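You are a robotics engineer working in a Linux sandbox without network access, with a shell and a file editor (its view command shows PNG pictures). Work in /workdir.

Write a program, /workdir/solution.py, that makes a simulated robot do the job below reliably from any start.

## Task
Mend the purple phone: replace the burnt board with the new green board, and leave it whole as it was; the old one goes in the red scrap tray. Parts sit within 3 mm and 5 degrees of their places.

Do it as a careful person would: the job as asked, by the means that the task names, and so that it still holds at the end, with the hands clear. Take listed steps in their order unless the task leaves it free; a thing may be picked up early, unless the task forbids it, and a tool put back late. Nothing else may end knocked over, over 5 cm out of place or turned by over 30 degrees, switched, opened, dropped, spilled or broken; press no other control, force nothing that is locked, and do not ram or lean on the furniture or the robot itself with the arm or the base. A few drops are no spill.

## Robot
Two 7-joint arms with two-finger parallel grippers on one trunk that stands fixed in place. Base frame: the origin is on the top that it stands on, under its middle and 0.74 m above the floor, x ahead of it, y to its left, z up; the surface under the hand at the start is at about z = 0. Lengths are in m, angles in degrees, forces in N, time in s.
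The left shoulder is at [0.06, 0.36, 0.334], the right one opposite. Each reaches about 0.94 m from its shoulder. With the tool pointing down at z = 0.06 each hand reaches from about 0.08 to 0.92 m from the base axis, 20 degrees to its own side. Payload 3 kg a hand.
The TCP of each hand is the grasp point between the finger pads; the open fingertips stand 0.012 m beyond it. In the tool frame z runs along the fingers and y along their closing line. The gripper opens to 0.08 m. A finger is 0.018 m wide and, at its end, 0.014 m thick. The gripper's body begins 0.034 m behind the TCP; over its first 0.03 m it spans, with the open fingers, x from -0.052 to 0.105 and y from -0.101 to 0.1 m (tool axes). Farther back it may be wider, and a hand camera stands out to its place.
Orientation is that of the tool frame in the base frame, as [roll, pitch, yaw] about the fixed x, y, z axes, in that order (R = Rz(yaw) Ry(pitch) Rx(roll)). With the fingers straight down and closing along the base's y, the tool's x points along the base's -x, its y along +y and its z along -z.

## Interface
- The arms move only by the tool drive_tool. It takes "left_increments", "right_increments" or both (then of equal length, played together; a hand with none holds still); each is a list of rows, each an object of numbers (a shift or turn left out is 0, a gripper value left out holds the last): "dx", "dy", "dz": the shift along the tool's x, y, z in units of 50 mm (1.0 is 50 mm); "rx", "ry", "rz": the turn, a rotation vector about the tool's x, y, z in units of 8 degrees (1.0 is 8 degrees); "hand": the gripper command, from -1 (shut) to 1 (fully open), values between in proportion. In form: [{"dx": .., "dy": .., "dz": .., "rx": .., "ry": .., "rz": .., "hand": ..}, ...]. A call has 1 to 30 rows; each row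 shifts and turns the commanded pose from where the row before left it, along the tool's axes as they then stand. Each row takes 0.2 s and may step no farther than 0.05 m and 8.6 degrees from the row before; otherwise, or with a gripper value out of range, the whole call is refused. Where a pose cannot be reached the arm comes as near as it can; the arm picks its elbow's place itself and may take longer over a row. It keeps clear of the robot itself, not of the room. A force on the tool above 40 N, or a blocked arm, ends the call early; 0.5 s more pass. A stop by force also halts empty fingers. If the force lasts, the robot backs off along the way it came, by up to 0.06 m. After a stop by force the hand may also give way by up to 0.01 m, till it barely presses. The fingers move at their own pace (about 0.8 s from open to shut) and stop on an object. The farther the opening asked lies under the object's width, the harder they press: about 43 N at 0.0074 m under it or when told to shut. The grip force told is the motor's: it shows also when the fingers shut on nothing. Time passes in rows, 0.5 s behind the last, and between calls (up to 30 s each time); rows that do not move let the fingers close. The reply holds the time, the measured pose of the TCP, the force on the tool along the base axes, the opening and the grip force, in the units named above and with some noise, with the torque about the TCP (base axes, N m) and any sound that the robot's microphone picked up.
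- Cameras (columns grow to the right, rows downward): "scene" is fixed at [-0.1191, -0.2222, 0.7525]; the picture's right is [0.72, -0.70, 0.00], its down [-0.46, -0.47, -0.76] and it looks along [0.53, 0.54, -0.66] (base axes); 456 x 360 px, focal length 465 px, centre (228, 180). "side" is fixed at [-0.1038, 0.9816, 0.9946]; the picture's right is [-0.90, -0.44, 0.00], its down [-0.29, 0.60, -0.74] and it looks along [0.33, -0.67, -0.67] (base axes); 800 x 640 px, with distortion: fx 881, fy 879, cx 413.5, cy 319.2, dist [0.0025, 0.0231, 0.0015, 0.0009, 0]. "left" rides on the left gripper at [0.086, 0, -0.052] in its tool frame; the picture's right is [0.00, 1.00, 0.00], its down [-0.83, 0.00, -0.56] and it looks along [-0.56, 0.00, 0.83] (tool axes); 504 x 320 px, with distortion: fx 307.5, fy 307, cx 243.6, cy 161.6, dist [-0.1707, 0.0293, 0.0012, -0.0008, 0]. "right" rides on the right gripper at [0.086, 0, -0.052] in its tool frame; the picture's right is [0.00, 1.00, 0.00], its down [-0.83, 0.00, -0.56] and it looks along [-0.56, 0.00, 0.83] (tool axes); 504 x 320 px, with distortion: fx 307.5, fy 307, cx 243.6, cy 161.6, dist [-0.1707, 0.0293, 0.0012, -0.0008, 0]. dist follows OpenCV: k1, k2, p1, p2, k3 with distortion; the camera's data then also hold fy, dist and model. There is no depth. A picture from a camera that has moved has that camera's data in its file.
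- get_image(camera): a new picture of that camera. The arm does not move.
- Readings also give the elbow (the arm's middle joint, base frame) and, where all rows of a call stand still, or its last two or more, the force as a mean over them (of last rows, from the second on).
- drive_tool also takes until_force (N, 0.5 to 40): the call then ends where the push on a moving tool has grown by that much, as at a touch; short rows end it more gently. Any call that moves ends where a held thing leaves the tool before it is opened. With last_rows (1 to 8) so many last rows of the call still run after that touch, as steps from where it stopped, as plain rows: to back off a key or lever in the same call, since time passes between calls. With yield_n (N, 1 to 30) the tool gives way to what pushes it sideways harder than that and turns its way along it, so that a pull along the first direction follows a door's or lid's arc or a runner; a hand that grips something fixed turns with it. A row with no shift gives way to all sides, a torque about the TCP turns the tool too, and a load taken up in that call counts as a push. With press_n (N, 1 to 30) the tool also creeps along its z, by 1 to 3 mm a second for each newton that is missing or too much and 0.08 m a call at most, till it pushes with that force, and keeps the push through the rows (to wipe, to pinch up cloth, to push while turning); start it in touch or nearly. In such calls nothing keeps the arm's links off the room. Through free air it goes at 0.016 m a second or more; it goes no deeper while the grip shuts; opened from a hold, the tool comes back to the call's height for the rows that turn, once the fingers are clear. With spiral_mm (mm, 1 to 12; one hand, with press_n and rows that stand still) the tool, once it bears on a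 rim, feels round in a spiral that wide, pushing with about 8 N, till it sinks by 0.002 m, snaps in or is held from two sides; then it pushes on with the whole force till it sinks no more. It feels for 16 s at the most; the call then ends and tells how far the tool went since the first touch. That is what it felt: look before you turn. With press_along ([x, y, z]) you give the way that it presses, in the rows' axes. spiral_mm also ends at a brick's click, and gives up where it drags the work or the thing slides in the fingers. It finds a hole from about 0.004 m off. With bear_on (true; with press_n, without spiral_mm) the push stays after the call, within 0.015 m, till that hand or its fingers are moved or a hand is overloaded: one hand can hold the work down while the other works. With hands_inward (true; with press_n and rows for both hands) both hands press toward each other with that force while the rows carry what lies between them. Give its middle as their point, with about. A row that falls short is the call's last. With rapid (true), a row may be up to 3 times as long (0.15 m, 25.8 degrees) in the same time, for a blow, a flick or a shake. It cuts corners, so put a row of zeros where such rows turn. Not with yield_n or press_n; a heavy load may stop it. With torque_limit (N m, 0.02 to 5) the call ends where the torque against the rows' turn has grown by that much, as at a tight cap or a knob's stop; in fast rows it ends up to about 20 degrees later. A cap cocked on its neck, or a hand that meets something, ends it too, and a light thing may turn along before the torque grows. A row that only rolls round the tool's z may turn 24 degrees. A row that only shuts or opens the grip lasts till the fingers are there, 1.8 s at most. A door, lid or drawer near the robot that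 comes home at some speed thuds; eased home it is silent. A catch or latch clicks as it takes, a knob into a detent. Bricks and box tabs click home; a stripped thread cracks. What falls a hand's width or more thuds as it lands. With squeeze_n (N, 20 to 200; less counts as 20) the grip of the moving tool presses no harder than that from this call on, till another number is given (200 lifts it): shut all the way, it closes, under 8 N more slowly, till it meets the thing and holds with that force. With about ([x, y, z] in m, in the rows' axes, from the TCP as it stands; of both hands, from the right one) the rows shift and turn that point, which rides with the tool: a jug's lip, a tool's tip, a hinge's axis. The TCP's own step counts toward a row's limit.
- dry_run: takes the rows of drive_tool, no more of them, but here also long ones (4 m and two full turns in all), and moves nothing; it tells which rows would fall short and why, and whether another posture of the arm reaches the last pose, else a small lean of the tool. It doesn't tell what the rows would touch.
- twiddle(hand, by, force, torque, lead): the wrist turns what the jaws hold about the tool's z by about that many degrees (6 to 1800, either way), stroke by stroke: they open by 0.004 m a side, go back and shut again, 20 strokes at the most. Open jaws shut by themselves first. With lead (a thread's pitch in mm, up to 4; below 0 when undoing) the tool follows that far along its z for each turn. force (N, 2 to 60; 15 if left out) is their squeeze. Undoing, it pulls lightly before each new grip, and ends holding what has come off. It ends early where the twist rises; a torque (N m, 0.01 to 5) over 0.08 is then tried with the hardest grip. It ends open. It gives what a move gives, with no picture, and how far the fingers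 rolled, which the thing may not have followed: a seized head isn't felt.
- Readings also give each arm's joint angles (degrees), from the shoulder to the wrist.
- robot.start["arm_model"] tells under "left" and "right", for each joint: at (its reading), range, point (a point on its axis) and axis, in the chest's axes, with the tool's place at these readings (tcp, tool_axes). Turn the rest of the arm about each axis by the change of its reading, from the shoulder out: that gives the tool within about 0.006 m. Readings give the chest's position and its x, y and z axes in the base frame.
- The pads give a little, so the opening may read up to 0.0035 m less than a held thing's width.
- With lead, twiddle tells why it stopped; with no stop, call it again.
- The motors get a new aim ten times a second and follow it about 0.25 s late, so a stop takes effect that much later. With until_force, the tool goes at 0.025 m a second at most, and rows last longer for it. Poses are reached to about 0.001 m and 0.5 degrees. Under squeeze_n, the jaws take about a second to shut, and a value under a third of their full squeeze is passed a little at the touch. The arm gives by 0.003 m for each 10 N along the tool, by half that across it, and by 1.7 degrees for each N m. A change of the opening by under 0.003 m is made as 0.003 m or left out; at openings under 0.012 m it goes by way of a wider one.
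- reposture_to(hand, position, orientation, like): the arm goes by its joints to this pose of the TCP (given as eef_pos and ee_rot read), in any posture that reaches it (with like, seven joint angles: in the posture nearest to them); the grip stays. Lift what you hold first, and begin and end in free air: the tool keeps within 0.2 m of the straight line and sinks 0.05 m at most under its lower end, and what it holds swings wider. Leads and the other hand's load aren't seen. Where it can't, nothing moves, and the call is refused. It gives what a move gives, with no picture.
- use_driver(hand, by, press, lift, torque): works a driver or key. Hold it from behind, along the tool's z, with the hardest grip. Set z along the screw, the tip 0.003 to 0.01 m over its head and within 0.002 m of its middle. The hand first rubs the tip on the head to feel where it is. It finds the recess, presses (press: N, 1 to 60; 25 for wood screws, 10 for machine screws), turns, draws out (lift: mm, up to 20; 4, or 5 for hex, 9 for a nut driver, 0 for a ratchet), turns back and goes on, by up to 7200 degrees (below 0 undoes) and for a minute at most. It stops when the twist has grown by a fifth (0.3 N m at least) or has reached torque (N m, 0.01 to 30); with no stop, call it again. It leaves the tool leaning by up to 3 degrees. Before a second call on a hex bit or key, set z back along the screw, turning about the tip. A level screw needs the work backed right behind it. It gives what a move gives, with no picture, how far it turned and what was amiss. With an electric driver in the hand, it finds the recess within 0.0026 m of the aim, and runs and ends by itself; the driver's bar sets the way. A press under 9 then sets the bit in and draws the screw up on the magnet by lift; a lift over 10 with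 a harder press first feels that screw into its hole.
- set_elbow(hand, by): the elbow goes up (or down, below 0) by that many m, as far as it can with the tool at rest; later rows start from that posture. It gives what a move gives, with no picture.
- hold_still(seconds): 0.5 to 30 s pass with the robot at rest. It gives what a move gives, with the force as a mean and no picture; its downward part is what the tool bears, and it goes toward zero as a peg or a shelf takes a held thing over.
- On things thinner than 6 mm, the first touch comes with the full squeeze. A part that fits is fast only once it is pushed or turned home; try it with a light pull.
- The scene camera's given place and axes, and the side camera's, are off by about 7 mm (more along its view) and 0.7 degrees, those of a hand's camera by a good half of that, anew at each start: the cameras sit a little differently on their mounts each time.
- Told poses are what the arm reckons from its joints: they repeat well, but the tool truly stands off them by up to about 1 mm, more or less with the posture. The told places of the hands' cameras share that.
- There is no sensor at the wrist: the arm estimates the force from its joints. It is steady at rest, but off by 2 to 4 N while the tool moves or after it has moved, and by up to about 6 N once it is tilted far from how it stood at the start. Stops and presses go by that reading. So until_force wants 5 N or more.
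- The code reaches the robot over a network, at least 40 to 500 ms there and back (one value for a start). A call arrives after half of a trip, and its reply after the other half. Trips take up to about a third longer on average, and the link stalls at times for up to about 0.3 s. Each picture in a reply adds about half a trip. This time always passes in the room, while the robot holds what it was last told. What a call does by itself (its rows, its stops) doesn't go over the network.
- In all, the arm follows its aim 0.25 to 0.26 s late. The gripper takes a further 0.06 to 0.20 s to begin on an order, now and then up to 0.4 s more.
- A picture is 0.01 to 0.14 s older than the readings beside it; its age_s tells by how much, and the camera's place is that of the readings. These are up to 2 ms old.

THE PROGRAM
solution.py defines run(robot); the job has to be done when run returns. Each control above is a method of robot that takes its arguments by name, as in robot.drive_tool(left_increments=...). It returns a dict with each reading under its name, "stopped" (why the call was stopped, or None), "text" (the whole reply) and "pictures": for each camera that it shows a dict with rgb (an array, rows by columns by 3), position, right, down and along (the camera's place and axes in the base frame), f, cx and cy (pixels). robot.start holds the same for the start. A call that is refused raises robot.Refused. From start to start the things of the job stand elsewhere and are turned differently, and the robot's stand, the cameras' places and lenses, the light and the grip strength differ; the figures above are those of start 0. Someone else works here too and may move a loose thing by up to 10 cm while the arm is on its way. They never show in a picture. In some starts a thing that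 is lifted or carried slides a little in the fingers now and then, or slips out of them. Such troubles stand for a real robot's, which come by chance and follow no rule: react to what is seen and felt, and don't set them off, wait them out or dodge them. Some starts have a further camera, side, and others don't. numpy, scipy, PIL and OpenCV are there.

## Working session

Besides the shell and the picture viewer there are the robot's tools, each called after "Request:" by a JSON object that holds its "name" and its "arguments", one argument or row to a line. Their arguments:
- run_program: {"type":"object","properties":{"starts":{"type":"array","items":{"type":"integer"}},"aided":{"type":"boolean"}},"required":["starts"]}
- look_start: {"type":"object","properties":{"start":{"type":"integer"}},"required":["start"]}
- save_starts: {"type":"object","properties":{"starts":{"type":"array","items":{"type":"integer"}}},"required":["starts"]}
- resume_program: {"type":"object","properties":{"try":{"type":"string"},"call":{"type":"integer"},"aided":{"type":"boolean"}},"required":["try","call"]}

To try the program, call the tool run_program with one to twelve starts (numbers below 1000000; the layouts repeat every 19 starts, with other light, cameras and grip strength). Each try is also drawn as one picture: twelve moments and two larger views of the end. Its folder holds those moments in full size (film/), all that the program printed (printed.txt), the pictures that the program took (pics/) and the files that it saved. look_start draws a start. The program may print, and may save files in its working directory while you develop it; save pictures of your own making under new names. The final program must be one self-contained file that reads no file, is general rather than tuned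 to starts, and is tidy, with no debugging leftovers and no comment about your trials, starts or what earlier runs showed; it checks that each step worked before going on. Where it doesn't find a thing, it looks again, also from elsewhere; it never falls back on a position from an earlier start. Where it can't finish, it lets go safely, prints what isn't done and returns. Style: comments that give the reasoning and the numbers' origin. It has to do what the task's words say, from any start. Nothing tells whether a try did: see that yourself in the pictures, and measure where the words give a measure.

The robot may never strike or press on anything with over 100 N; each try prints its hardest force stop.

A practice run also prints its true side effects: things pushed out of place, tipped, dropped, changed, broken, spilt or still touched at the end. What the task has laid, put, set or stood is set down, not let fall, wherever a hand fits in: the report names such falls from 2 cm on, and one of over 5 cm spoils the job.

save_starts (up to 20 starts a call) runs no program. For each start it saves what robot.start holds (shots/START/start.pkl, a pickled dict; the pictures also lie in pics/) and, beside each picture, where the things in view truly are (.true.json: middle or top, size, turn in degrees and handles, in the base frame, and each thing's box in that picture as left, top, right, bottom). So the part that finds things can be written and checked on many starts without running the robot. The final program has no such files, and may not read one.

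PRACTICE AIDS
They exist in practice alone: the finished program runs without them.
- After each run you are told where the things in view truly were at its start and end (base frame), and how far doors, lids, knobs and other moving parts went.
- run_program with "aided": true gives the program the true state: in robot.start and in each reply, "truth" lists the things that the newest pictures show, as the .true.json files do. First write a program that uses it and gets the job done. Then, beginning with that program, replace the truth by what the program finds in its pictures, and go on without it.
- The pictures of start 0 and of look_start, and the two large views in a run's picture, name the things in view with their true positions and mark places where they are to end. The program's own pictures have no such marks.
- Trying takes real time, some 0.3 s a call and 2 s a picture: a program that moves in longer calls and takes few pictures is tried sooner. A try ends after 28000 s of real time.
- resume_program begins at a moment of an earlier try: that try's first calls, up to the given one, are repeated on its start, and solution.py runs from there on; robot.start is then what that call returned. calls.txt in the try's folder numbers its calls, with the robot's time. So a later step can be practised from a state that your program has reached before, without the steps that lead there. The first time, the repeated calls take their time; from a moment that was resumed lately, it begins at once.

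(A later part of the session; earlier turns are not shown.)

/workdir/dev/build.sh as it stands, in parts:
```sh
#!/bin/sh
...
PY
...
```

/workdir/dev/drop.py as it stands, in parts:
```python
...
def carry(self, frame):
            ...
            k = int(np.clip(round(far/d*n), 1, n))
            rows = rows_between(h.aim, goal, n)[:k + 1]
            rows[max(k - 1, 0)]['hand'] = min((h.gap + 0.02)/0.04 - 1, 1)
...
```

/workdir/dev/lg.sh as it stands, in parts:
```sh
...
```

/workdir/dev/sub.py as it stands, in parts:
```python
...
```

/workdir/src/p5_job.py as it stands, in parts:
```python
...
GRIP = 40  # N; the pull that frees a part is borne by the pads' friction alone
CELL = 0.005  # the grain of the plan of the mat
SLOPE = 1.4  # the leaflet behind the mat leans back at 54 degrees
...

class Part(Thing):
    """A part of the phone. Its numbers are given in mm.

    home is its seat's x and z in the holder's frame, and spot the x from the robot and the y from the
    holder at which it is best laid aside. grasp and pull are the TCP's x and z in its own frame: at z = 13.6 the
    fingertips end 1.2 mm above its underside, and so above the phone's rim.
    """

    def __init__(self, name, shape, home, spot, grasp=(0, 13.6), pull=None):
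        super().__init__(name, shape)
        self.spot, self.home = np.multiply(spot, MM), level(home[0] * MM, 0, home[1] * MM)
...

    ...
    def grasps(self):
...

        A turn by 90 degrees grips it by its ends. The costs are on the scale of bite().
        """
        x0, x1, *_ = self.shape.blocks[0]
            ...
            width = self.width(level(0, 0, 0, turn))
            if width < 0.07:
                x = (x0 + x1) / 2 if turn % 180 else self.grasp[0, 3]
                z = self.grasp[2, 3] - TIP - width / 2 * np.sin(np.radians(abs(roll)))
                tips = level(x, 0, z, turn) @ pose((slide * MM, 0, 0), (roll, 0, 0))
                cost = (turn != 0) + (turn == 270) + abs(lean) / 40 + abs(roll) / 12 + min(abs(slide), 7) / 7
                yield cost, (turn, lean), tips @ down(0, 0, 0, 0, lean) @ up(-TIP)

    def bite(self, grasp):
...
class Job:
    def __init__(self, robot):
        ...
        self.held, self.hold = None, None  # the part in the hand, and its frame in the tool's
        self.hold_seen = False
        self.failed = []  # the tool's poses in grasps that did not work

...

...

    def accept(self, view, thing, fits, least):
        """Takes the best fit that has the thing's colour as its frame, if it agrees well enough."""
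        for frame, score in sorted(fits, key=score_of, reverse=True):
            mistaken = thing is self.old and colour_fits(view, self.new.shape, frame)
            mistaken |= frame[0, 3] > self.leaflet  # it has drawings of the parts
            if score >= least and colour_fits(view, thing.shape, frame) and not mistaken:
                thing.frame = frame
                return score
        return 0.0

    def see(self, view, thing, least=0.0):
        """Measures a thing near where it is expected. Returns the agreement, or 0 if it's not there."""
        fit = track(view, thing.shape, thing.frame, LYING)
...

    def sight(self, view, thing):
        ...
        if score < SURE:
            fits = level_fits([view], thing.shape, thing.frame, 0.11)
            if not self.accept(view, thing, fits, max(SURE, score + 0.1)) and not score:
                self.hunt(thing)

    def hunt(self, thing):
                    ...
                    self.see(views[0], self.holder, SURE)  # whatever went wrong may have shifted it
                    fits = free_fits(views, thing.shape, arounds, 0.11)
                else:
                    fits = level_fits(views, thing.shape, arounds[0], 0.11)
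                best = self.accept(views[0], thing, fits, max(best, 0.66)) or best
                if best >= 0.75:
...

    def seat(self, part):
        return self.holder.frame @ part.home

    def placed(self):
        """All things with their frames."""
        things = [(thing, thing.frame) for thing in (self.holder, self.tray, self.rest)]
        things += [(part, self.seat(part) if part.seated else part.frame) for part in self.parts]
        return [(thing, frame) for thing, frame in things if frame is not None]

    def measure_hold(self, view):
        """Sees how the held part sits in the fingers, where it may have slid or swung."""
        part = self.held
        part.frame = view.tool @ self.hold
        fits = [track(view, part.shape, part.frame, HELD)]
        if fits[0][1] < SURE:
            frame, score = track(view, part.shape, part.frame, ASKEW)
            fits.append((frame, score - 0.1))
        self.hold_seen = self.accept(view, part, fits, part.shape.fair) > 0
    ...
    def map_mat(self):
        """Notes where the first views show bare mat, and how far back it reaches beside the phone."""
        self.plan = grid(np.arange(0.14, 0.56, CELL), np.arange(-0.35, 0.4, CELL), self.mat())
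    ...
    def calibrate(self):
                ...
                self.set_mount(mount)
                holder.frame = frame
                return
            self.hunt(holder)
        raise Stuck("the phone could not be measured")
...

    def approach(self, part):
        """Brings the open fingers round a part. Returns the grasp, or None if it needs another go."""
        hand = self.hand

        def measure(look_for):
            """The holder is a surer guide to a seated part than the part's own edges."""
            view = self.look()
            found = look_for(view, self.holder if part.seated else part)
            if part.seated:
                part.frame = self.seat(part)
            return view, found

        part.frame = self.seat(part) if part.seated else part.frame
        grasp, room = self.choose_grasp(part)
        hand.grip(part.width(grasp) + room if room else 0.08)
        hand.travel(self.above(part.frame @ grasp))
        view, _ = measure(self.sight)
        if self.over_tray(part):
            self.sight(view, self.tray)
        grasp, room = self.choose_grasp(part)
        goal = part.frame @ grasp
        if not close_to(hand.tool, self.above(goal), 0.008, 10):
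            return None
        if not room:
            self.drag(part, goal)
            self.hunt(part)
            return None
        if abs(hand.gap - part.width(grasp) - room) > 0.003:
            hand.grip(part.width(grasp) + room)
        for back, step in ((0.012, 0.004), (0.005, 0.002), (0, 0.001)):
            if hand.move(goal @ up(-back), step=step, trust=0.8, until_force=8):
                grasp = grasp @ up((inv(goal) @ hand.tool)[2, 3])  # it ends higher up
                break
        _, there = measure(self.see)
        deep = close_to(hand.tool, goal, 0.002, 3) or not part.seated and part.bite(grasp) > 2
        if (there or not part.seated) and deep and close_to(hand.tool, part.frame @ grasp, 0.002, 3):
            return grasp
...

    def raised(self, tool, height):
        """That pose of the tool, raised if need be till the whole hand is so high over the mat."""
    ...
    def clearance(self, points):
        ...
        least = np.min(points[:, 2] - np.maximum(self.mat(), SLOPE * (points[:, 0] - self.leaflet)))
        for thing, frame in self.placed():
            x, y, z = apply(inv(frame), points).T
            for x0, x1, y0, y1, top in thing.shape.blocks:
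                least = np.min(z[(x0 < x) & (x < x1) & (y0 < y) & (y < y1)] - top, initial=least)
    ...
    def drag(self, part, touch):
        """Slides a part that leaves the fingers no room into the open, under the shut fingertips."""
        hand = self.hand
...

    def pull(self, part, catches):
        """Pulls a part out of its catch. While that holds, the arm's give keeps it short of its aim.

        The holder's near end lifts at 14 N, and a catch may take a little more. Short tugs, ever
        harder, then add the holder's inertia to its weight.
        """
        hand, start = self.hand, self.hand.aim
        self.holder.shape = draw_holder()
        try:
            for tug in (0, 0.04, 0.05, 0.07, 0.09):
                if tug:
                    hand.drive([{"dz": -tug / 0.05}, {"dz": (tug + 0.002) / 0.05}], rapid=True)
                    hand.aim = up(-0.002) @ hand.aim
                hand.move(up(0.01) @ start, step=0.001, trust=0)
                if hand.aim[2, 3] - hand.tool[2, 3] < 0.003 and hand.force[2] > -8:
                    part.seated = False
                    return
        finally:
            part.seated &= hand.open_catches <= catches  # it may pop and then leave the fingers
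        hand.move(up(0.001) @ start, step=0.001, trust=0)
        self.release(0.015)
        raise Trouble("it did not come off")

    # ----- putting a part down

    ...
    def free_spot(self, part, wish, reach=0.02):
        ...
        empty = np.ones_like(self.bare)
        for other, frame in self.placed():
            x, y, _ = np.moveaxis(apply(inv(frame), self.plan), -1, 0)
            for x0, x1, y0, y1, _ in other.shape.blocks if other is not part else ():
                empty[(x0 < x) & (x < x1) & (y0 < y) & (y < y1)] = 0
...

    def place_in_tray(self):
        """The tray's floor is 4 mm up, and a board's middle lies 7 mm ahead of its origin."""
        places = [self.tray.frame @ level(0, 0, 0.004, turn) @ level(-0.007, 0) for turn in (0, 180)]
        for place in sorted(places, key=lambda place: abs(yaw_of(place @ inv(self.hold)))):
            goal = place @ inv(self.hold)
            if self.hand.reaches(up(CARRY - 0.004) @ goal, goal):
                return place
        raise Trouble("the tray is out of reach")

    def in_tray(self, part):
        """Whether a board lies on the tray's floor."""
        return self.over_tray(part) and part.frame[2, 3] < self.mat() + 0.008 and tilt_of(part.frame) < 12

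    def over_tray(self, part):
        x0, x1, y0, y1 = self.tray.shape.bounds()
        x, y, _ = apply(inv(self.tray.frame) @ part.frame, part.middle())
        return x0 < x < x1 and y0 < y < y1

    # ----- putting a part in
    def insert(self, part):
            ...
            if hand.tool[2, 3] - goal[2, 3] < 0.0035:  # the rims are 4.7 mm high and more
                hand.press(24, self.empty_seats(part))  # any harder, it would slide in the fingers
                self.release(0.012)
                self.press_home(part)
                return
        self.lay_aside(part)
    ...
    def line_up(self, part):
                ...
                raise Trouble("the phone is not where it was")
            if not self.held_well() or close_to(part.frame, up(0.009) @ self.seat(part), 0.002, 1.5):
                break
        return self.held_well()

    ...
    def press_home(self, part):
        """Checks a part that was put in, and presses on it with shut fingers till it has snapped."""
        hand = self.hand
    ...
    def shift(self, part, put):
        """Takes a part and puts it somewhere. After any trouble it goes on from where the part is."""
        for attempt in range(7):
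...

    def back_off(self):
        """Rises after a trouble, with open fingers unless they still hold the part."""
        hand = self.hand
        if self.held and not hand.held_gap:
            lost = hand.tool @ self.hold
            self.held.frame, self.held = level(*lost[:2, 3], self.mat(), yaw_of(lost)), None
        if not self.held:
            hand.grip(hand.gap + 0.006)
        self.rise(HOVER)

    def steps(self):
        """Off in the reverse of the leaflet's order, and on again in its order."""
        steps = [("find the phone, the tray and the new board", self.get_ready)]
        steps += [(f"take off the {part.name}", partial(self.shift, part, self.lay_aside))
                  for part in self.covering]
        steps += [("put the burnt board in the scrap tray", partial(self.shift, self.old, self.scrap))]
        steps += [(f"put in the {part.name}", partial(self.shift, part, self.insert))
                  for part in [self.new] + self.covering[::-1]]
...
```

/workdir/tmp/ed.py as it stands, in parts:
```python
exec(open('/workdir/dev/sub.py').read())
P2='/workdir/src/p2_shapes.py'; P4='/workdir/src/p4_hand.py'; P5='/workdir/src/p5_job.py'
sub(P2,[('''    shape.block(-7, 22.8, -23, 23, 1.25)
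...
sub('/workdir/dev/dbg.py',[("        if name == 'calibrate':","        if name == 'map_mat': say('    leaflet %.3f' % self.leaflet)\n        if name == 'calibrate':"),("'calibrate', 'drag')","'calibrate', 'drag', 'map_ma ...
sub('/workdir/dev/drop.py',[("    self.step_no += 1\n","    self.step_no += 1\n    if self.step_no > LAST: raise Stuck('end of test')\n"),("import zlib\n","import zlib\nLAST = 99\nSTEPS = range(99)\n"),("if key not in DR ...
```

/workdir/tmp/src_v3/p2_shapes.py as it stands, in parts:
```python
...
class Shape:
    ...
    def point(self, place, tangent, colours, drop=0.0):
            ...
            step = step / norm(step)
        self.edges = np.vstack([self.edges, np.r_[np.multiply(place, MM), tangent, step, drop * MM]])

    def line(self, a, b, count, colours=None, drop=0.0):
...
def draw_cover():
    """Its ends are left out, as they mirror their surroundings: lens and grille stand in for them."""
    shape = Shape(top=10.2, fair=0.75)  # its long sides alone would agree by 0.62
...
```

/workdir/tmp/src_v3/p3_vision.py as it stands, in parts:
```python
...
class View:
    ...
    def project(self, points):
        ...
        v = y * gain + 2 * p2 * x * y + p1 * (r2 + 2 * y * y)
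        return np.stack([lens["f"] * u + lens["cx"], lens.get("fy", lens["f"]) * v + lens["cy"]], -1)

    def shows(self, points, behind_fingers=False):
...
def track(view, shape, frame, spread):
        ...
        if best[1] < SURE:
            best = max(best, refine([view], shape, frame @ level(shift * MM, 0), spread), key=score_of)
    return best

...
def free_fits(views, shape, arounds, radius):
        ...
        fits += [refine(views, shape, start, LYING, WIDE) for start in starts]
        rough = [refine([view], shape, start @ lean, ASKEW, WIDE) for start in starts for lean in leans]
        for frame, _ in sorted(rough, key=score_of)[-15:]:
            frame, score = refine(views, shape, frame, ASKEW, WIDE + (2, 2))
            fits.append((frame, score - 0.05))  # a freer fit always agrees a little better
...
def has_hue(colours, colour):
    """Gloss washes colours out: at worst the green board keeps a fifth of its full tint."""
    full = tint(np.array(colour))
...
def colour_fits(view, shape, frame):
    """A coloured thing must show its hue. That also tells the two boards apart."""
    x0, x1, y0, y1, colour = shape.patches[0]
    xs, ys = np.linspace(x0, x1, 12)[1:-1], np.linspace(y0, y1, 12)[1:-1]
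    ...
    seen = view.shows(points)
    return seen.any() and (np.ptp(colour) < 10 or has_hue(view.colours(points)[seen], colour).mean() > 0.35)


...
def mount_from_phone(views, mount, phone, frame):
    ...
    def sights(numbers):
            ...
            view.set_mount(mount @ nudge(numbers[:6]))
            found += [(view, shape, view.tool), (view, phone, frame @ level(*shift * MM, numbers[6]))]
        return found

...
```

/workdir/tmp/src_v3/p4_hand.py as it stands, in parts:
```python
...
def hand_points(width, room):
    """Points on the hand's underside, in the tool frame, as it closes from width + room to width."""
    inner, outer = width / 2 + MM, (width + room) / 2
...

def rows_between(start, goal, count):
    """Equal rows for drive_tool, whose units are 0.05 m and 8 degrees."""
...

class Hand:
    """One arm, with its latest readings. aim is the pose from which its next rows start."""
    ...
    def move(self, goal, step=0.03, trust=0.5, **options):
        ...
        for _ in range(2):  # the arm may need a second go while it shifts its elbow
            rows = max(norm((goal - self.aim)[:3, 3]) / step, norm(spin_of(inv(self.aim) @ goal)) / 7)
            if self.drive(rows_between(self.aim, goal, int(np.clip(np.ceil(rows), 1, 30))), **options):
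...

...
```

```bash
cd /workdir; python - <<'E'
exec(open('dev/sub.py').read())
sub('src/p2_shapes.py',[
('''        self.edges = np.vstack([self.edges, np.r_[np.multiply(place, MM), tangent, step, drop * MM]])
''','''        row = np.r_[np.multiply(place, MM), tangent, step, drop * MM]
        self.edges = np.vstack([self.edges, row])
'''),
('''    """Its ends are left out, as they mirror their surroundings: lens and grille stand in for them."""''',
 '''    """Its ends mirror their surroundings, so the lens and the grille stand in for them."""'''),
])
sub('src/p3_vision.py',[
('''        return np.stack([lens["f"] * u + lens["cx"], lens.get("fy", lens["f"]) * v + lens["cy"]], -1)
''','''        fx, fy = lens["f"], lens.get("fy", lens["f"])
        return np.stack([fx * u + lens["cx"], fy * v + lens["cy"]], -1)
'''),
('''            best = max(best, refine([view], shape, frame @ level(shift * MM, 0), spread), key=score_of)
''','''            start = frame @ level(shift * MM, 0)
            best = max(best, refine([view], shape, start, spread), key=score_of)
'''),
('''        rough = [refine([view], shape, start @ lean, ASKEW, WIDE) for start in starts for lean in leans]
''','''        rough = [refine([view], shape, start @ lean, ASKEW, WIDE)
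                 for start, lean in itertools.product(starts, leans)]
'''),
('''    """Gloss washes colours out: at worst the green board keeps a fifth of its full tint."""''',
 '''    """Gloss may wash a colour out to a fifth of its tint, so a little less than that is enough."""'''),
('''    """A coloured thing must show its hue. That also tells the two boards apart."""
''','''    """A coloured thing must show its hue on a good third of it. That tells the boards apart."""
'''),
('''    return seen.any() and (np.ptp(colour) < 10 or has_hue(view.colours(points)[seen], colour).mean() > 0.35)
''','''    grey = np.ptp(colour) < 10
    return seen.any() and (grey or has_hue(view.colours(points)[seen], colour).mean() > 0.35)
'''),
('''            found += [(view, shape, view.tool), (view, phone, frame @ level(*shift * MM, numbers[6]))]
''','''            found.append((view, shape, view.tool))
            found.append((view, phone, frame @ level(*shift * MM, numbers[6])))
'''),
])
sub('src/p4_hand.py',[
('''    """Points on the hand's underside, in the tool frame, as it closes from width + room to width."""''',
 '''    """Points of the tool frame that the hand's underside passes as it shuts by room to width."""'''),
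('''            rows = max(norm((goal - self.aim)[:3, 3]) / step, norm(spin_of(inv(self.aim) @ goal)) / 7)
            if self.drive(rows_between(self.aim, goal, int(np.clip(np.ceil(rows), 1, 30))), **options):
                return True
''','''            if self.drive(rows_between(self.aim, goal, step), **options):
                return True
'''),
('''        """The poses on the way to goal: up, round by the side that the wrist allows, across, down."""''',
 '''        """The poses on the way to goal: up, round by the side the wrist allows, across, down."""'''),
('''        """Puts the elbow out to the right, from where the arm reaches over to the left arm's base."""''',
 '''        """Puts the elbow out to the right: in that posture the arm reaches the whole mat."""'''),
('''        rows = [rows_between(a, b, 1)[0] for a, b in zip(way, way[1:])]
''','''        rows = [row_between(a, b) for a, b in zip(way, way[1:])]
'''),
])
between('src/p4_hand.py','def rows_between(','class Hand:','''def row_between(start, goal):
    """A row for drive_tool, whose units are 0.05 m and 8 degrees."""
    change = inv(start) @ goal
    numbers = np.r_[change[:3, 3] / 0.05, spin_of(change) / 8].tolist()
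    return dict(zip(("dx", "dy", "dz", "rx", "ry", "rz"), numbers))


def rows_between(start, goal, step):
    """Equal rows along a straight line, of step m and 7 degrees at most while 30 rows suffice."""
    shift, spin = (goal - start)[:3, 3], spin_of(inv(start) @ goal)
    count = int(np.clip(np.ceil(max(norm(shift) / step, norm(spin) / 7)), 1, 30))
    way = [pose(shift * share) @ start @ pose(spin=spin * share)
           for share in np.linspace(0, 1, count + 1)]
    return [row_between(a, b) for a, b in zip(way, way[1:])]


''')
P='src/p5_job.py'
between(P,'class Part(Thing):','    def __init__(self, name, shape, home','''class Part(Thing):
    """A part of the phone. These numbers are given in mm:

    home: its seat's x and z in the holder's frame.
    spot: where it is best laid aside, as x from the robot and y from the holder.
    grasp, pull: the TCP's x and z in its own frame, for putting it in and for pulling it out. At
    z = 13.6 the fingertips end 1.2 mm above its underside, and so above the phone's rim.
    """

''')
sub(P,[
('''        A turn by 90 degrees grips it by its ends. The costs are on the scale of bite().
''','''        A turn by 90 degrees grips it by its ends. Each departure from its own grasp costs about
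        as much as a millimetre of bite. Grasps of one kind need the same reach of the arm.
'''),
('''            if width < 0.07:
''','''            if width < 0.07:  # the fingers open to 0.08 m
'''),
('''                cost = (turn != 0) + (turn == 270) + abs(lean) / 40 + abs(roll) / 12 + min(abs(slide), 7) / 7
''','''                cost = (turn != 0) + (turn == 270) + abs(lean) / 40 + abs(roll) / 12
                cost += min(abs(slide) / 7, 1)
'''),
('''        self.hold_seen = False
''','''        self.hold_seen = False  # whether the last picture bore that frame out
'''),
('''    def accept(self, view, thing, fits, least):
''','''    def seat(self, part):
        return self.holder.frame @ part.home

    def note(self, thing, frame):
        """Notes where a thing is. The holder is a surer guide to seated parts than their edges."""
        thing.frame = frame
        for part in self.parts:
            if part.seated and thing is self.holder:
                part.frame = self.seat(part)

    def placed(self):
        """All things whose place is known."""
        things = [self.holder, self.tray, self.rest] + self.parts
        return [thing for thing in things if thing.frame is not None]

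    def accept(self, view, thing, fits, least):
'''),
('''                thing.frame = frame
                return score
''','''                self.note(thing, frame)
                return score
'''),
('''            mistaken |= frame[0, 3] > self.leaflet  # it has drawings of the parts
''','''            mistaken |= frame[0, 3] > self.leaflet  # the leaflet has pictures of the parts
'''),
('''        """Measures a thing near where it is expected. Returns the agreement, or 0 if it's not there."""''',
 '''        """Measures a thing where it is expected. Returns the agreement, or 0 if it is not there."""'''),
('''            fits = level_fits([view], thing.shape, thing.frame, 0.11)
''','''            fits = level_fits([view], thing.shape, thing.frame, MOVED)
'''),
('''                    fits = free_fits(views, thing.shape, arounds, 0.11)
''','''                    fits = free_fits(views, thing.shape, arounds, MOVED)
'''),
('''                    fits = level_fits(views, thing.shape, arounds[0], 0.11)
''','''                    fits = level_fits(views, thing.shape, arounds[0], MOVED)
'''),
('''CELL = 0.005  #''','''MOVED = 0.11  # someone may move a thing by 0.1 m
CELL = 0.005  #'''),
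('''        """Notes where the first views show bare mat, and how far back it reaches beside the phone."""''',
 '''        """Notes where the first views show bare mat, and where the leaflet stands behind it.

        The leaflet's foot is taken from a strip right of the holder, where nothing else stands.
        """'''),
('''                holder.frame = frame
                return
''','''                self.note(holder, frame)
                return
'''),
('''        for thing, frame in self.placed():
            x, y, z = apply(inv(frame), points).T
''','''        for thing in self.placed():
            x, y, z = apply(inv(thing.frame), points).T
'''),
('''        for other, frame in self.placed():
            x, y, _ = np.moveaxis(apply(inv(frame), self.plan), -1, 0)
''','''        for other in self.placed():
            x, y, _ = np.moveaxis(apply(inv(other.frame), self.plan), -1, 0)
'''),
('''        """Slides a part that leaves the fingers no room into the open, under the shut fingertips."""''',
 '''        """Slides a part that leaves the fingers no room into the open, under their shut tips."""'''),
('''        """Checks a part that was put in, and presses on it with shut fingers till it has snapped."""''',
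 '''        """Checks a part that was put in, and presses it with shut fingers till it has snapped."""'''),
('''        """Takes a part and puts it somewhere. After any trouble it goes on from where the part is."""''',
 '''        """Takes a part and puts it somewhere. After a trouble it goes on from where the part is."""'''),
('''        steps += [("put the burnt board in the scrap tray", partial(self.shift, self.old, self.scrap))]
''','''        steps += [("scrap the burnt board", partial(self.shift, self.old, self.scrap))]
'''),
('''            if not self.held_well() or close_to(part.frame, up(0.009) @ self.seat(part), 0.002, 1.5):
                break
''','''            lined_up = close_to(part.frame, up(0.009) @ self.seat(part), 0.002, 1.5)
            if lined_up or not self.held_well():
                break
'''),
('''                hand.press(24, self.empty_seats(part))  # any harder, it would slide in the fingers
                self.release(0.012)
''','''                hand.press(24, self.empty_seats(part))  # any harder, it would slide in the fingers
            if abs(hand.tool[2, 3] - goal[2, 3]) < 0.0035:  # any lower, the seat is not under it
                self.release(0.012)
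'''),
])
between(P,'''    def seat(self, part):
        return self.holder.frame @ part.home

    def placed(self):
        """All things with their frames."""''','    def measure_hold(self, view):','')
between(P,'    def approach(self, part):','    def raised(self, tool, height):','''    def approach(self, part):
        """Brings the open fingers round a part. Returns the grasp, or None to ask for another go."""
        hand = self.hand
        guide = self.holder if part.seated else part
        grasp, room = self.choose_grasp(part)
        hand.grip(part.width(grasp) + room if room else 0.08)
        view = self.look_from(self.above(part.frame @ grasp))
        self.sight(view, guide)
        if self.over_tray(part):
            self.sight(view, self.tray)

        grasp, room = self.choose_grasp(part)
        goal = part.frame @ grasp
        if not close_to(hand.tool, self.above(goal), 0.008, 10):
            return None
        if not room:
            self.drag(part, goal)
            self.hunt(part)
            return None
        if abs(hand.gap - part.width(grasp) - room) > 0.003:  # the gripper's least step
            hand.grip(part.width(grasp) + room)
        for back, step in ((0.012, 0.004), (0.005, 0.002), (0, 0.001)):  # ever more slowly
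            if hand.move(goal @ up(-back), step=step, trust=0.8, until_force=8):
                grasp = grasp @ up((inv(goal) @ hand.tool)[2, 3])  # a touch ended it higher up
                break

        # The fingers may hide most of a loose part; the opening on it then tells if it is there.
        seen = self.see(self.look(), guide)
        deep = close_to(hand.tool, goal, 0.002, 3)
        ready = seen and deep if part.seated else deep or part.bite(grasp) > 2
        if ready and close_to(hand.tool, part.frame @ grasp, 0.002, 3):
            return grasp
        self.failed.append(goal)
        raise Trouble("the fingers did not get round it")

''')
between(P,'    def pull(self, part, catches):','    # ----- putting a part down','''    def pull(self, part, catches):
        """Pulls a part out of its catch. While that holds, the arm stays short of its aim.

        The holder's near end lifts at 14 N, and a catch may take a little more. Short tugs, ever
        harder, then add the holder's inertia to its weight: the aim is taken back within 0.2 s,
        long before the arm is there.
        """
        hand, start = self.hand, self.hand.aim
        self.holder.shape = draw_holder()  # the cover is no guide to it any more
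        try:
            for tug in (0, 0.04, 0.05, 0.07, 0.09):
                if tug:
                    hand.drive([{"dz": -tug / 0.05}, {"dz": (tug + 0.002) / 0.05}], rapid=True)
                    hand.aim = up(-0.002) @ hand.aim
                hand.move(up(0.01) @ start, step=0.001, trust=0)
                if hand.aim[2, 3] - hand.tool[2, 3] < 0.003 and hand.force[2] > -8:
                    part.seated = False
                    return
            hand.move(up(0.001) @ start, step=0.001, trust=0)
            raise Trouble("it did not come off")
        finally:
            part.seated &= hand.open_catches <= catches  # it may pop and then leave the fingers

''')
between(P,'    def place_in_tray(self):','    def over_tray(self, part):','''    def place_in_tray(self):
        """The tray's floor is 4 mm up, and a board's middle lies 7 mm ahead of its origin."""
        places = [self.tray.frame @ level(0, 0, 0.004, turn) @ level(-0.007, 0)
                  for turn in (0, 180)]
        for place in sorted(places, key=lambda place: abs(yaw_of(place @ inv(self.hold)))):
            goal = place @ inv(self.hold)
            if self.hand.reaches(up(CARRY - 0.004) @ goal, goal):
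                return place
        raise Trouble("the tray is out of reach")

    def in_tray(self, part):
        """Whether a board that was just seen lies on the tray's floor."""
        if self.over_tray(part):
            self.sight(self.look(), self.tray)  # it may have been moved meanwhile
        flat = part.frame[2, 3] < self.mat() + 0.008 and tilt_of(part.frame) < 12
        return flat and self.over_tray(part)

''')
between(P,'    def back_off(self):','    def steps(self):','''    def back_off(self):
        """Rises after a trouble. A part stays in the fingers unless its catch may hold it too."""
        hand, part = self.hand, self.held
        if part:
            part.frame = hand.tool @ self.hold
            if not hand.held_gap and not part.seated:  # it has fallen
                part.frame = level(*part.frame[:2, 3], self.mat(), yaw_of(part.frame))
        if not part or not hand.held_gap or self.in_seat(part):
            self.held = None
            hand.grip(hand.gap + 0.006)
        self.rise(HOVER)

''')
sub('dev/drop.py',[("rows_between(h.aim, goal, n)","rows_between(h.aim, goal, 0.02)")])
E
dev/build.sh; awk 'length>100{print FILENAME":"FNR": "length": "$0}' src/p*.py
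```

```text
1397 tmp/clean.py
src/p5_job.py:279: 101:         """Brings the open fingers round a part. Returns the grasp, or None to ask for another go."""
```

```bash
cd /workdir; python - <<'E'
exec(open('dev/sub.py').read())
sub('src/p5_job.py',[
('''Returns the grasp, or None to ask for another go."""''','''Returns the grasp, or None for another go."""'''),
('''        ready = seen and deep if part.seated else deep or part.bite(grasp) > 2
''','''        ready = (seen and deep) if part.seated else (deep or part.bite(grasp) > 2)
''')])
E
dev/build.sh dev/drop.py
```

```text
1397 tmp/clean.py
```

Request:
{"name": "run_program", "arguments": {
  "starts": [171,173,175,182,187],
  "aided": true
}}

```text
start 171: the program ran to its end; ended at 836 s after 478 calls; force stops 0; side effects: none; picture: runs/034_start171/film.png
truly, at the start (base frame, m): new green board middle [0.239, 0.234, 0.016], turned -79.0 degrees; purple back cover middle [0.325, 0.1, 0.035], turned -90.0 degrees; scrap top [0.38, 0.255, 0.004], turned -90.0 degrees; leaflet middle [0.582, 0.171, 0.133], turned -93.0 degrees; clamped phone middle [0.329, 0.1, 0.019], turned -90.0 degrees; red scrap tray middle [0.38, 0.255, 0.01], turned -90.0 degrees; port board rest middle [0.237, 0.234, 0.007], turned -79.0 degrees
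truly, at the end (base frame, m): 
49 s: back cover: dropped [([18, -87, 14], 1.0, 16)]
110 s: aerial: dropped [([-40, -38, 31], 0.0, 27)]
172 s: battery: dropped [([43, -84, 4], 0.0, 0)]
235 s: speaker: dropped [([-64, -101, 2], -24.0, 0)]
294 s: burnt board: dropped [([-43, 2, 37], 2.0, 7)]
542 s: new board: dropped [([-76, 108, 12], 1.0, 20)]
594 s: new board: it has to be gripped anew
683 s: speaker: dropped []
822 s: Stopped: the speaker was not found. Not done: put in the speaker; put in the battery; put

start 173: the program ran to its end; ended at 1950 s after 945 calls; force stops 0; side effects: none; picture: runs/034_start173/film.png
truly, at the start (base frame, m): new green board middle [0.246, 0.309, 0.016], turned -95.0 degrees; purple back cover middle [0.325, 0.15, 0.035], turned -90.0 degrees; scrap top [0.38, 0.305, 0.004], turned -90.0 degrees; leaflet middle [0.591, 0.198, 0.133], turned -95.0 degrees; red scrap tray middle [0.38, 0.305, 0.01], turned -90.0 degrees; port board rest middle [0.243, 0.309, 0.007], turned -95.0 degrees; clamped phone middle [0.329, 0.15, 0.019], turned -90.0 degrees; green battery cell middle [0.362, -0.255, 0.013], turned -90.0 degrees; green battery cell middle [0.324, -0.255, 0.013], turned -90.0 degrees
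truly, at the end (base frame, m): new green board middle [0.28, 0.148, 0.034], turned -89.0 degrees; white speaker bar middle [0.285, 0.066, 0.01], turned -100.0 degrees; silver battery pack middle [0.39, 0.031, 0.003], turned -90.0 degrees; black aerial cover middle [0.316, 0.031, 0.004], turned -90.0 degrees; purple back cover middle [0.385, -0.064, 0.005], turned -90.0 degrees; burnt board middle [0.379, 0.308, 0.007], turned -90.0 degrees; scrap top [0.38, 0.306, 0.004], turned -90.0 degrees; red scrap tray middle [0.38, 0.306, 0.01], turned -90.0 degrees; clamped phone middle [0.328, 0.149, 0.019], turned -89.0 degrees; leaflet middle [0.591, 0.198, 0.133], turned -95.0 degrees; port board rest middle [0.243, 0.309, 0.007], turned -95.0 degrees
67 s: back cover: dropped [([1, -51, 27], -1.0, 33)]
242 s: aerial: dropped [([-49, 0, 36], -1.0, 0)]
320 s: battery: dropped [([29, -55, 18], 0.0, 0)]
399 s: speaker: dropped [([-48, -85, 2], -79.0, 0)]
478 s: burnt board: dropped [([-28, 76, 11], -10.0, 21)]
571 s: new board: dropped [([-79, -185, 3], -5.0, 0)]
659 s: speaker: dropped [([-40, -82, 10], -10.0, 161)]
917 s: speaker: it does not stay where it was seen
1107 s: speaker: it does not stay where it was seen
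1352 s: speaker: it does not stay where it was seen
1562 s: speaker: it does not stay where it was seen
1742 s: speaker: it does not stay where it was seen
1935 s: speaker: it does not stay where it was seen
1946 s: Stopped: the speaker could not be handled. Not done: put in the speaker; put in the batter

start 175: the program ran to its end; ended at 554 s after 312 calls; force stops 1, the hardest at 40 N; side effects: none; picture: runs/034_start175/film.png
truly, at the start (base frame, m): new green board middle [0.312, 0.246, 0.016], turned -60.0 degrees; purple back cover middle [0.325, 0.05, 0.035], turned -90.0 degrees; scrap top [0.165, 0.187, 0.004], turned 65.0 degrees; leaflet middle [0.561, 0.028, 0.133], turned -88.0 degrees; port board rest middle [0.31, 0.244, 0.007], turned -60.0 degrees
truly, at the end (base frame, m): new green board middle [0.312, 0.246, 0.016], turned -60.0 degrees; white speaker bar middle [0.27, -0.07, 0.002], turned -90.0 degrees; silver battery pack middle [0.38, -0.075, 0.003], turned -90.0 degrees; black aerial cover middle [0.315, -0.071, 0.004], turned -90.0 degrees; purple back cover middle [0.385, -0.166, 0.005], turned -90.0 degrees; burnt board middle [0.207, 0.106, 0.003], turned -98.0 degrees; scrap top [0.165, 0.187, 0.004], turned 65.0 degrees; leaflet middle [0.561, 0.028, 0.133], turned -88.0 degrees; clamped phone middle [0.328, 0.049, 0.019], turned -90.0 degrees; green battery cell middle [0.362, -0.355, 0.013], turned -90.0 degrees; green battery cell middle [0.324, -0.355, 0.013], turned -90.0 degrees; green battery cell middle [0.286, -0.355, 0.013], turned -90.0 degrees; white cell rest middle [0.305, -0.355, 0.003], turned -90.0 degrees; green battery cell middle [0.248, -0.355, 0.013], turned -90.0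 degrees; orange bank lid middle [0.415, -0.52, 0.007], turned -90.0 degrees; red scrap tray middle [0.165, 0.187, 0.01], turned 65.0 degrees
50 s: back cover: dropped [([16, -70, 16], 0.0, 24)]
151 s: aerial: dropped [([-26, -66, 11], -3.0, 17)]
223 s: battery: dropped [([28, -58, 18], 0.0, 0)]
256 s: LIMIT ['take', 'approach']
287 s: speaker: dropped [([-52, -107, 2], -11.0, 0)]
344 s: burnt board: dropped [([-117, 57, 3], -8.0, 180)]
535 s: Stopped: the burnt board was not found. Not done: scrap the burnt board; put in the new bo

start 182: the program ran to its end; ended at 1385 s after 765 calls; force stops 0; side effects: none; picture: runs/034_start182/film.png
truly, at the start (base frame, m): new green board middle [0.245, 0.229, 0.016], turned -94.0 degrees; purple back cover middle [0.325, 0.05, 0.035], turned -90.0 degrees; scrap top [0.371, 0.175, 0.004], turned -170.0 degrees; leaflet middle [0.57, -0.023, 0.133], turned -97.0 degrees; red scrap tray middle [0.371, 0.175, 0.01], turned -170.0 degrees; clamped phone middle [0.329, 0.05, 0.019], turned -90.0 degrees; port board rest middle [0.242, 0.229, 0.007], turned -94.0 degrees; green battery cell middle [0.362, -0.355, 0.013], turned -90.0 degrees
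truly, at the end (base frame, m): new green board middle [0.28, 0.048, 0.034], turned -90.0 degrees; purple back cover middle [0.324, 0.049, 0.035], turned -89.0 degrees; burnt board middle [0.373, 0.174, 0.007], turned 10.0 degrees; scrap top [0.371, 0.176, 0.004], turned -170.0 degrees; clamped phone middle [0.328, 0.049, 0.019], turned -89.0 degrees; red scrap tray middle [0.371, 0.176, 0.01], turned -170.0 degrees; leaflet middle [0.57, -0.023, 0.133], turned -97.0 degrees; port board rest middle [0.242, 0.229, 0.007], turned -94.0 degrees; green battery cell middle [0.324, -0.355, 0.013], turned -90.0 degrees; green battery cell middle [0.362, -0.355, 0.013], turned -90.0 degrees; white cell rest middle [0.305, -0.355, 0.003], turned -90.0 degrees
58 s: back cover: dropped [([9, -72, 15], 0.0, 22)]
134 s: aerial: dropped [([-27, -66, 11], -1.0, 17)]
217 s: battery: dropped [([32, -81, 11], 3.0, 21)]
302 s: speaker: dropped [([-42, -2, 36], 0.0, 0)]
380 s: burnt board: dropped [([-36, 38, 29], -64.0, 32)]
690 s: new board: dropped [([-42, 72, 12], 12.0, 25)]
750 s: new board: it has to be gripped anew
835 s: speaker: dropped [([15, -81, 10], 8.0, 19)]
888 s: speaker: it has to be gripped anew
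976 s: battery: dropped [([-52, -174, 3], -1.0, 0)]
1039 s: battery: it has to be gripped anew
1122 s: aerial: dropped [([-17, -66, 11], -14.0, 17)]
1176 s: aerial: it has to be gripped anew
1252 s: back cover: dropped [([19, -84, 13], -2.0, 16)]
1307 s: back cover: it has to be gripped anew
1379 s: OK

start 187: the program ran to its end; ended at 390 s after 240 calls; force stops 0; side effects: none; picture: runs/034_start187/film.png
truly, at the start (base frame, m): new green board middle [0.166, 0.218, 0.016], turned -89.0 degrees; purple back cover middle [0.275, 0.1, 0.035], turned -90.0 degrees; scrap top [0.33, 0.255, 0.004], turned -90.0 degrees; leaflet middle [0.568, 0.176, 0.133], turned -91.0 degrees; clamped phone middle [0.279, 0.1, 0.019], turned -90.0 degrees; red scrap tray middle [0.33, 0.255, 0.01], turned -90.0 degrees; port board rest middle [0.164, 0.218, 0.007], turned -89.0 degrees
truly, at the end (base frame, m): new green board middle [0.166, 0.218, 0.016], turned -89.0 degrees; white speaker bar middle [0.192, -0.007, 0.005], turned 65.0 degrees; silver battery pack middle [0.25, -0.025, 0.003], turned -90.0 degrees; purple back cover middle [0.385, -0.115, 0.005], turned -90.0 degrees; burnt board middle [0.231, 0.099, 0.034], turned -90.0 degrees; scrap top [0.33, 0.255, 0.004], turned -90.0 degrees; red scrap tray middle [0.33, 0.255, 0.01], turned -90.0 degrees; port board rest middle [0.164, 0.218, 0.007], turned -89.0 degrees; clamped phone middle [0.279, 0.099, 0.019], turned -90.0 degrees; leaflet middle [0.568, 0.176, 0.133], turned -91.0 degrees
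46 s: back cover: dropped [([36, -75, 14], 3.0, 15)]
112 s: aerial: dropped [([-13, -60, 13], -19.0, 19)]
175 s: battery: dropped [([52, -69, 13], 0.0, 28)]
238 s: speaker: dropped [([-83, -106, 5], 155.0, 90)]
375 s: Stopped: the speaker was not found. Not done: take off the speaker; scrap the burnt board;
```

```bash
cd /workdir; python - <<'E'
import re,glob,numpy as np
n=0
for f in sorted(glob.glob('/workdir/runs/0*/log.txt')):
    run=f.split('/')[-2]; s=open(f).read()
    if 'TAKE' not in s: continue
    drop='DROP' in s; n+=1; ev=[]
    for l in s.split('\n'):
        if 'left the fingers' in l: ev.append(l.split(':')[0]+' OUT')
        m=re.search(r'(\d+\.\d) +#\d+ (\S*(?:take|carry|line_up)) see (?!phone|scrap)(.*?) (-?[\d.]+) \[.*? d \[(.*?)\]',l)
        if m and 'approach' not in m.group(2):
            d=np.array([float(x) for x in m.group(5).split()])
            if np.linalg.norm(d[:3])>2.5 or np.linalg.norm(d[3:])>4: ev.append('%s %s@%s %s'%(m.group(3),m.group(2).split('/')[-1],m.group(1),np.round(d).astype(int).tolist()))
    if ev: print(run,'D' if drop else ' ','; '.join(ev)[:260])
print(n)
E
```

```text
017_start4   battery OUT
018_start101   burnt board carry@149.7 [1, 0, -3, 0, 6, 0]
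018_start103   burnt board carry@164.6 [0, 0, -3, 0, 2, 0]
018_start108   new board take@176.2 [-3, 0, 1, 0, 0, 0]
018_start109   burnt board take@166.6 [-4, 0, 0, 0, 0, 0]; burnt board carry@169.9 [4, 0, -1, 0, 5, 0]
022_start101   burnt board take@156.2 [-1, 0, -1, 0, 6, 0]; burnt board OUT
022_start109   burnt board take@199.3 [-2, 0, -2, 0, 5, 0]
022_start128   battery OUT
023_start101   burnt board OUT; burnt board carry@183.1 [0, 0, -1, 0, 5, 0]
023_start111   battery take@289.9 [0, 0, 1, 6, 0, 0]; battery take@335.3 [0, 0, 0, 6, 0, 0]; battery take@411.8 [6, 0, 1, 0, 0, 0]; battery carry@412.8 [-6, 0, 0, 0, 0, 0]
024_start101   burnt board take@150.2 [-1, 0, 0, 0, 4, 0]
024_start109   burnt board take@187.1 [-2, 0, -2, 0, 4, 0]
026_start130 D burnt board OUT; burnt board take@576.4 [2, 0, 0, 0, 0, 0]
026_start132 D battery carry@278.6 [0, 0, -3, 0, 0, 0]; new board carry@510.7 [3, -1, 0, -1, 1, -9]
028_start135   battery OUT
029_start131 D burnt board take@336.0 [3, 0, -1, 0, 0, 0]; new board take@423.2 [3, 0, 0, 0, 0, -1]
029_start138 D burnt board take@380.6 [3, 0, -1, 0, 0, 0]; new board take@481.0 [3, 0, 1, 0, 0, 0]
029_start139 D burnt board take@310.3 [3, 0, 0, 0, 0, 0]; burnt board OUT; new board take@484.2 [3, 2, 0, 0, 1, 0]
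031_start158   burnt board take@185.0 [-1, 0, 0, 0, 5, 0]
031_start160   burnt board take@144.8 [-1, 0, 0, 0, 4, 0]
032_start162   battery OUT
032_start163   burnt board take@159.9 [-1, 0, -1, 0, 10, 1]
032_start166   burnt board take@181.3 [-2, 0, -1, 0, 4, 0]
74
```

```bash
cd /workdir; for r in 026_start130 029_start139 023_start101; do echo == $r; dev/lg.sh $r "left the fingers" 7 6 190 | grep -v "search .* -0"; done; grep -h -A1 -E "#[0-9]+ take see burnt" runs/03[12]*/log.txt | grep -oE "d \[[^]]*\]" | tr -s ' ' | tr '\n' ' '
```

```text
== 026_start130
 452.1     grasp [-1.8  0.  14.1] turn -90 rel tilt 0 tool [242.8 152.0 29.0 yaw -93.9 tilt 0.7] room 0.015 bite 4.0
 457.8   #77 take/approach see burnt board 0.78 [245.0 152.4 14.8 yaw -3.6 tilt 0.7] d [ 0.3  0.4 -0.1  0.  -0.   0.3] T ([0.251, 0.151, 0.018], -4.0, 0)
 460.5   #78 take see burnt board -0.45 [247.7 153.2 43.1 yaw -7.4 tilt 3.3] d  T ([0.254, 0.151, 0.045], -5.0, 16)
 460.5     gap 6.7 hold [ -1.8   0.    0.5  -0.   -0.  -90. ] F [-0.7 -0.1 -2.6]
 460.5 SCRAP burnt board
 460.5     dry: right hand would fall short: row 5, 6 (row 5: the arm would meet the robot's body; short by 0.077 m and 0.0 degrees; another posture of the arm reaches the last pose)
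 473.4     stop: the held thing left the tool; the commanded pose is now the [330.4 152.2 57.8 yaw 90.2 tilt 0.2] F [-0.9 -0.1 -0.2] gap 0.0
burnt board: it left the fingers; trying again
 479.9   #79  see phone 0.88 [275.3 102.9 -0.2 yaw 2.3 tilt 0.0] d [ 0.1  4.8  0.1 -0.  -0.   1.9] T ([0.279, 0.104, 0.019], 2.0, 0)
 479.9 HUNT burnt board
 518.0   #86 hunt search burnt board 0.77 [321.9 69.4 25.8 yaw -178.1 tilt 30.2] d [  6.9  82.8  26.1 -30.2  -1.2   1.8] T ([0.315, 0.068, 0.029], 182.0, 31)
== 029_start139
 299.4     grasp [-1.9  0.  14.4] turn -90 rel tilt 0 tool [321.5 136.9 14.2 yaw -89.9 tilt 0.0] room 0.015 bite 3.7
 307.2   #54 take/approach see burnt board 0.87 [323.4 136.3 -0.2 yaw 0.5 tilt 0.0] d [ 0.  -0.7 -0.   0.  -0.   0.4] T ([0.33, 0.138, 0.003], 0.0, 0)
 310.3   #55 take see burnt board 0.85 [327.3 135.3 43.4 yaw 0.0 tilt 0.1] d [ 2.9  0.2 -0.5 -0.1 -0.1  0.2] T ([0.333, 0.137, 0.047], 0.0, 0)
 310.3     gap 6.7 hold [ -4.8  -0.2   1.2   0.    0.1 -90.2] F [-0.7  0.6 -0.3]
 310.3 SCRAP burnt board
 312.1     stop: the held thing left the tool; the commanded pose is now the [320.2 58.6 58.7 yaw -90.2 tilt 0.3] F [-1.3  1.4  0. ] gap 0.0
burnt board: it left the fingers; trying again
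 323.9 HUNT burnt board
 330.8   #56 hunt see phone 0.97 [324.1 48.9 -0.2 yaw 0.2 tilt 0.0] d [0.5 0.4 0.2 0.  0.  0. ] T ([0.328, 0.049, 0.019], 0.0, 0)
 330.8   #56 hunt search burnt board 0.85 [323.9 102.8 15.0 yaw -10.5 tilt 0.6] d [ -1.1  44.   15.4   0.4   0.5 -10.6] T ([0.331, 0.102, 0.018], -11.0, 0)
 330.8 TAKE burnt board
 330.8     grasp [-1.9 -0.  14.4] turn 90 rel tilt 0 tool [322.2 103.0 29.4 yaw 79.5 tilt 0.6] room 0.015 bite 3.7
 345.6   #58 take/approach see burnt board 0.67 [323.8 101.6 14.9 yaw -10.2 tilt 0.6] d [ 0.  -1.2 -0.1 -0.  -0.   0.3] T ([0.331, 0.102, 0.018], -11.0, 0)
== 023_start101
 129.9 TAKE burnt board
 132.7   #28 take/approach see phone 0.98 [325.4 48.8 -0.5 yaw -0.0 tilt 0.0] d [-0.6 -0.2  0.  -0.   0.  -0.1] T ([0.329, 0.05, 0.019], 0.0, 0)
 137.2   #29 take/approach see phone 1.00 [325.2 48.9 -0.6 yaw -0.1 tilt 0.0] d [-0.2  0.1 -0.1  0.  -0.  -0.1] T ([0.329, 0.05, 0.019], 0.0, 0)
 143.5   #30 take see burnt board -0.54 [269.5 48.1 40.5 yaw 0.2 tilt 1.4] d  T ([0.279, 0.049, 0.043], 0.0, 4)
 143.5     gap 44.9 hold [-0.  0.  0.  0.  0. -0.] F [ -1.8   1.3 -12.8]
 143.5 SCRAP burnt board
 144.8     stop: the held thing left the tool; the commanded pose is now the [301.6 92.4 57.0 yaw 0.1 tilt 0.2] F [0.1 0.9 0.5] gap 0.0262
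burnt board: it left the fingers; trying again
 146.6 TAKE burnt board
 146.6     grasp [ 0.   0.  18.1] turn -0 rel tilt 0 tool [301.6 92.4 17.5 yaw 0.0 tilt 0.0] room 0 bite 0.0
 148.9   #31 take/approach see burnt board -0.23 [303.6 93.9 -0.6 yaw 2.1 tilt 0.0] d  T ([0.283, 0.062, 0.034], -5.0, 0)
d [-0.2 -0.1 0.6 -0. -0.1 0. ] d [ 0.2 0.1 -0.6 0. 0.1 -0. ] d [-0.5 0. 0.6 -0. -0. 0.2] d [ 0.5 -0. -0.6 0. 0. -0.2] d [-1.1 -0. 0.4 0. 0.1 0. ] d [ 1.1 0. -0.4 -0. -0.1 -0. ] d [-0.5 -0. 0.8 0. -0.1 -0.2] d [ 0.5 0. -0.8 -0. 0.1 0.2] d [ 0.5 -0.1 0. 0.1 0. -0.2] d [-0.5 0.1 -0. -0.1 -0. 0.2] d [-0.5 -0.1 0.3 -0. 0. -0. ] d [ 0.5 0.1 -0.3 0. -0. 0. ] d [-1.3 -0.1 0. 0. 4.6 0.2] d [ 1.3 0.1 0.1 -0. -4.6 -0.2] d [-0.8 -0. 0.2 -0. 0. 0. ] d [ 0.8 0. -0.2 0. -0. -0. ] d [-1. -0.2 -0.3 0.3 4.3 -0.1] d [ 1. 0.2 0.4 -0.3 -4.3 0.1] d [-0.6 -0. 0.5 -0.1 0. -0. ] d [ 0.6 0. -0.5 0.1 -0. 0. ] d [-0.5 0. 0.5 0.2 3.4 -0.2] d [ 0.6 -0. -0.5 -0.2 -3.4 0.2] d [-0.8 -0.2 -0.7 -0.1 10.3 0.7] d [ 0.7 0.2 0.8 0.1 -10.3 -0.7] d [ 0. -0. 0.3 -0. 0. 0.1] d [-0. 0. -0.3 0. -0. -0.1] d [ 0.5 -0.1 0.1 -0. 0.2 -0.2] d [-0.5 0.1 -0.1 0. -0.2 0.2] d [-1.5 -0.1 -0.6 -0.3 4.4 0. ] d [ 1.5 0.1 0.7 0.3 -4.4 -0. ] d [ 0.1 -0. -0.3 0. 0.1 0.2] d [-0.1 0. 0.3 -0. -0.1 -0.2] d [-0.5 0. 0.5 -0. 0. 0.3] d [ 0.5 -0. -0.5 0. -0. -0.3] d [-0.4 -0. 0.6 -0. -0. -0.1] d [ 0.4 0. -0.6 0. 0. 0.1] d [-0.4 -0. 0.8 0. -0. -0.1] d [ 0.4 0. -0.8 -0. 0. 0.1] 
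```

```bash
cd /workdir; cat > tmp/cfg.py <<'E'
_shift = Job.shift
Job.step_no = 0
def shift(self, part, put):
    self.step_no += 1
    self.old.pull = down(2*MM, 0, 12.8*MM)
    if self.step_no > 5: raise Stuck('end of test')
    return _shift(self, part, put)
Job.shift = shift
E
dev/build.sh tmp/cfg.py
```

```text
1397 tmp/clean.py
```

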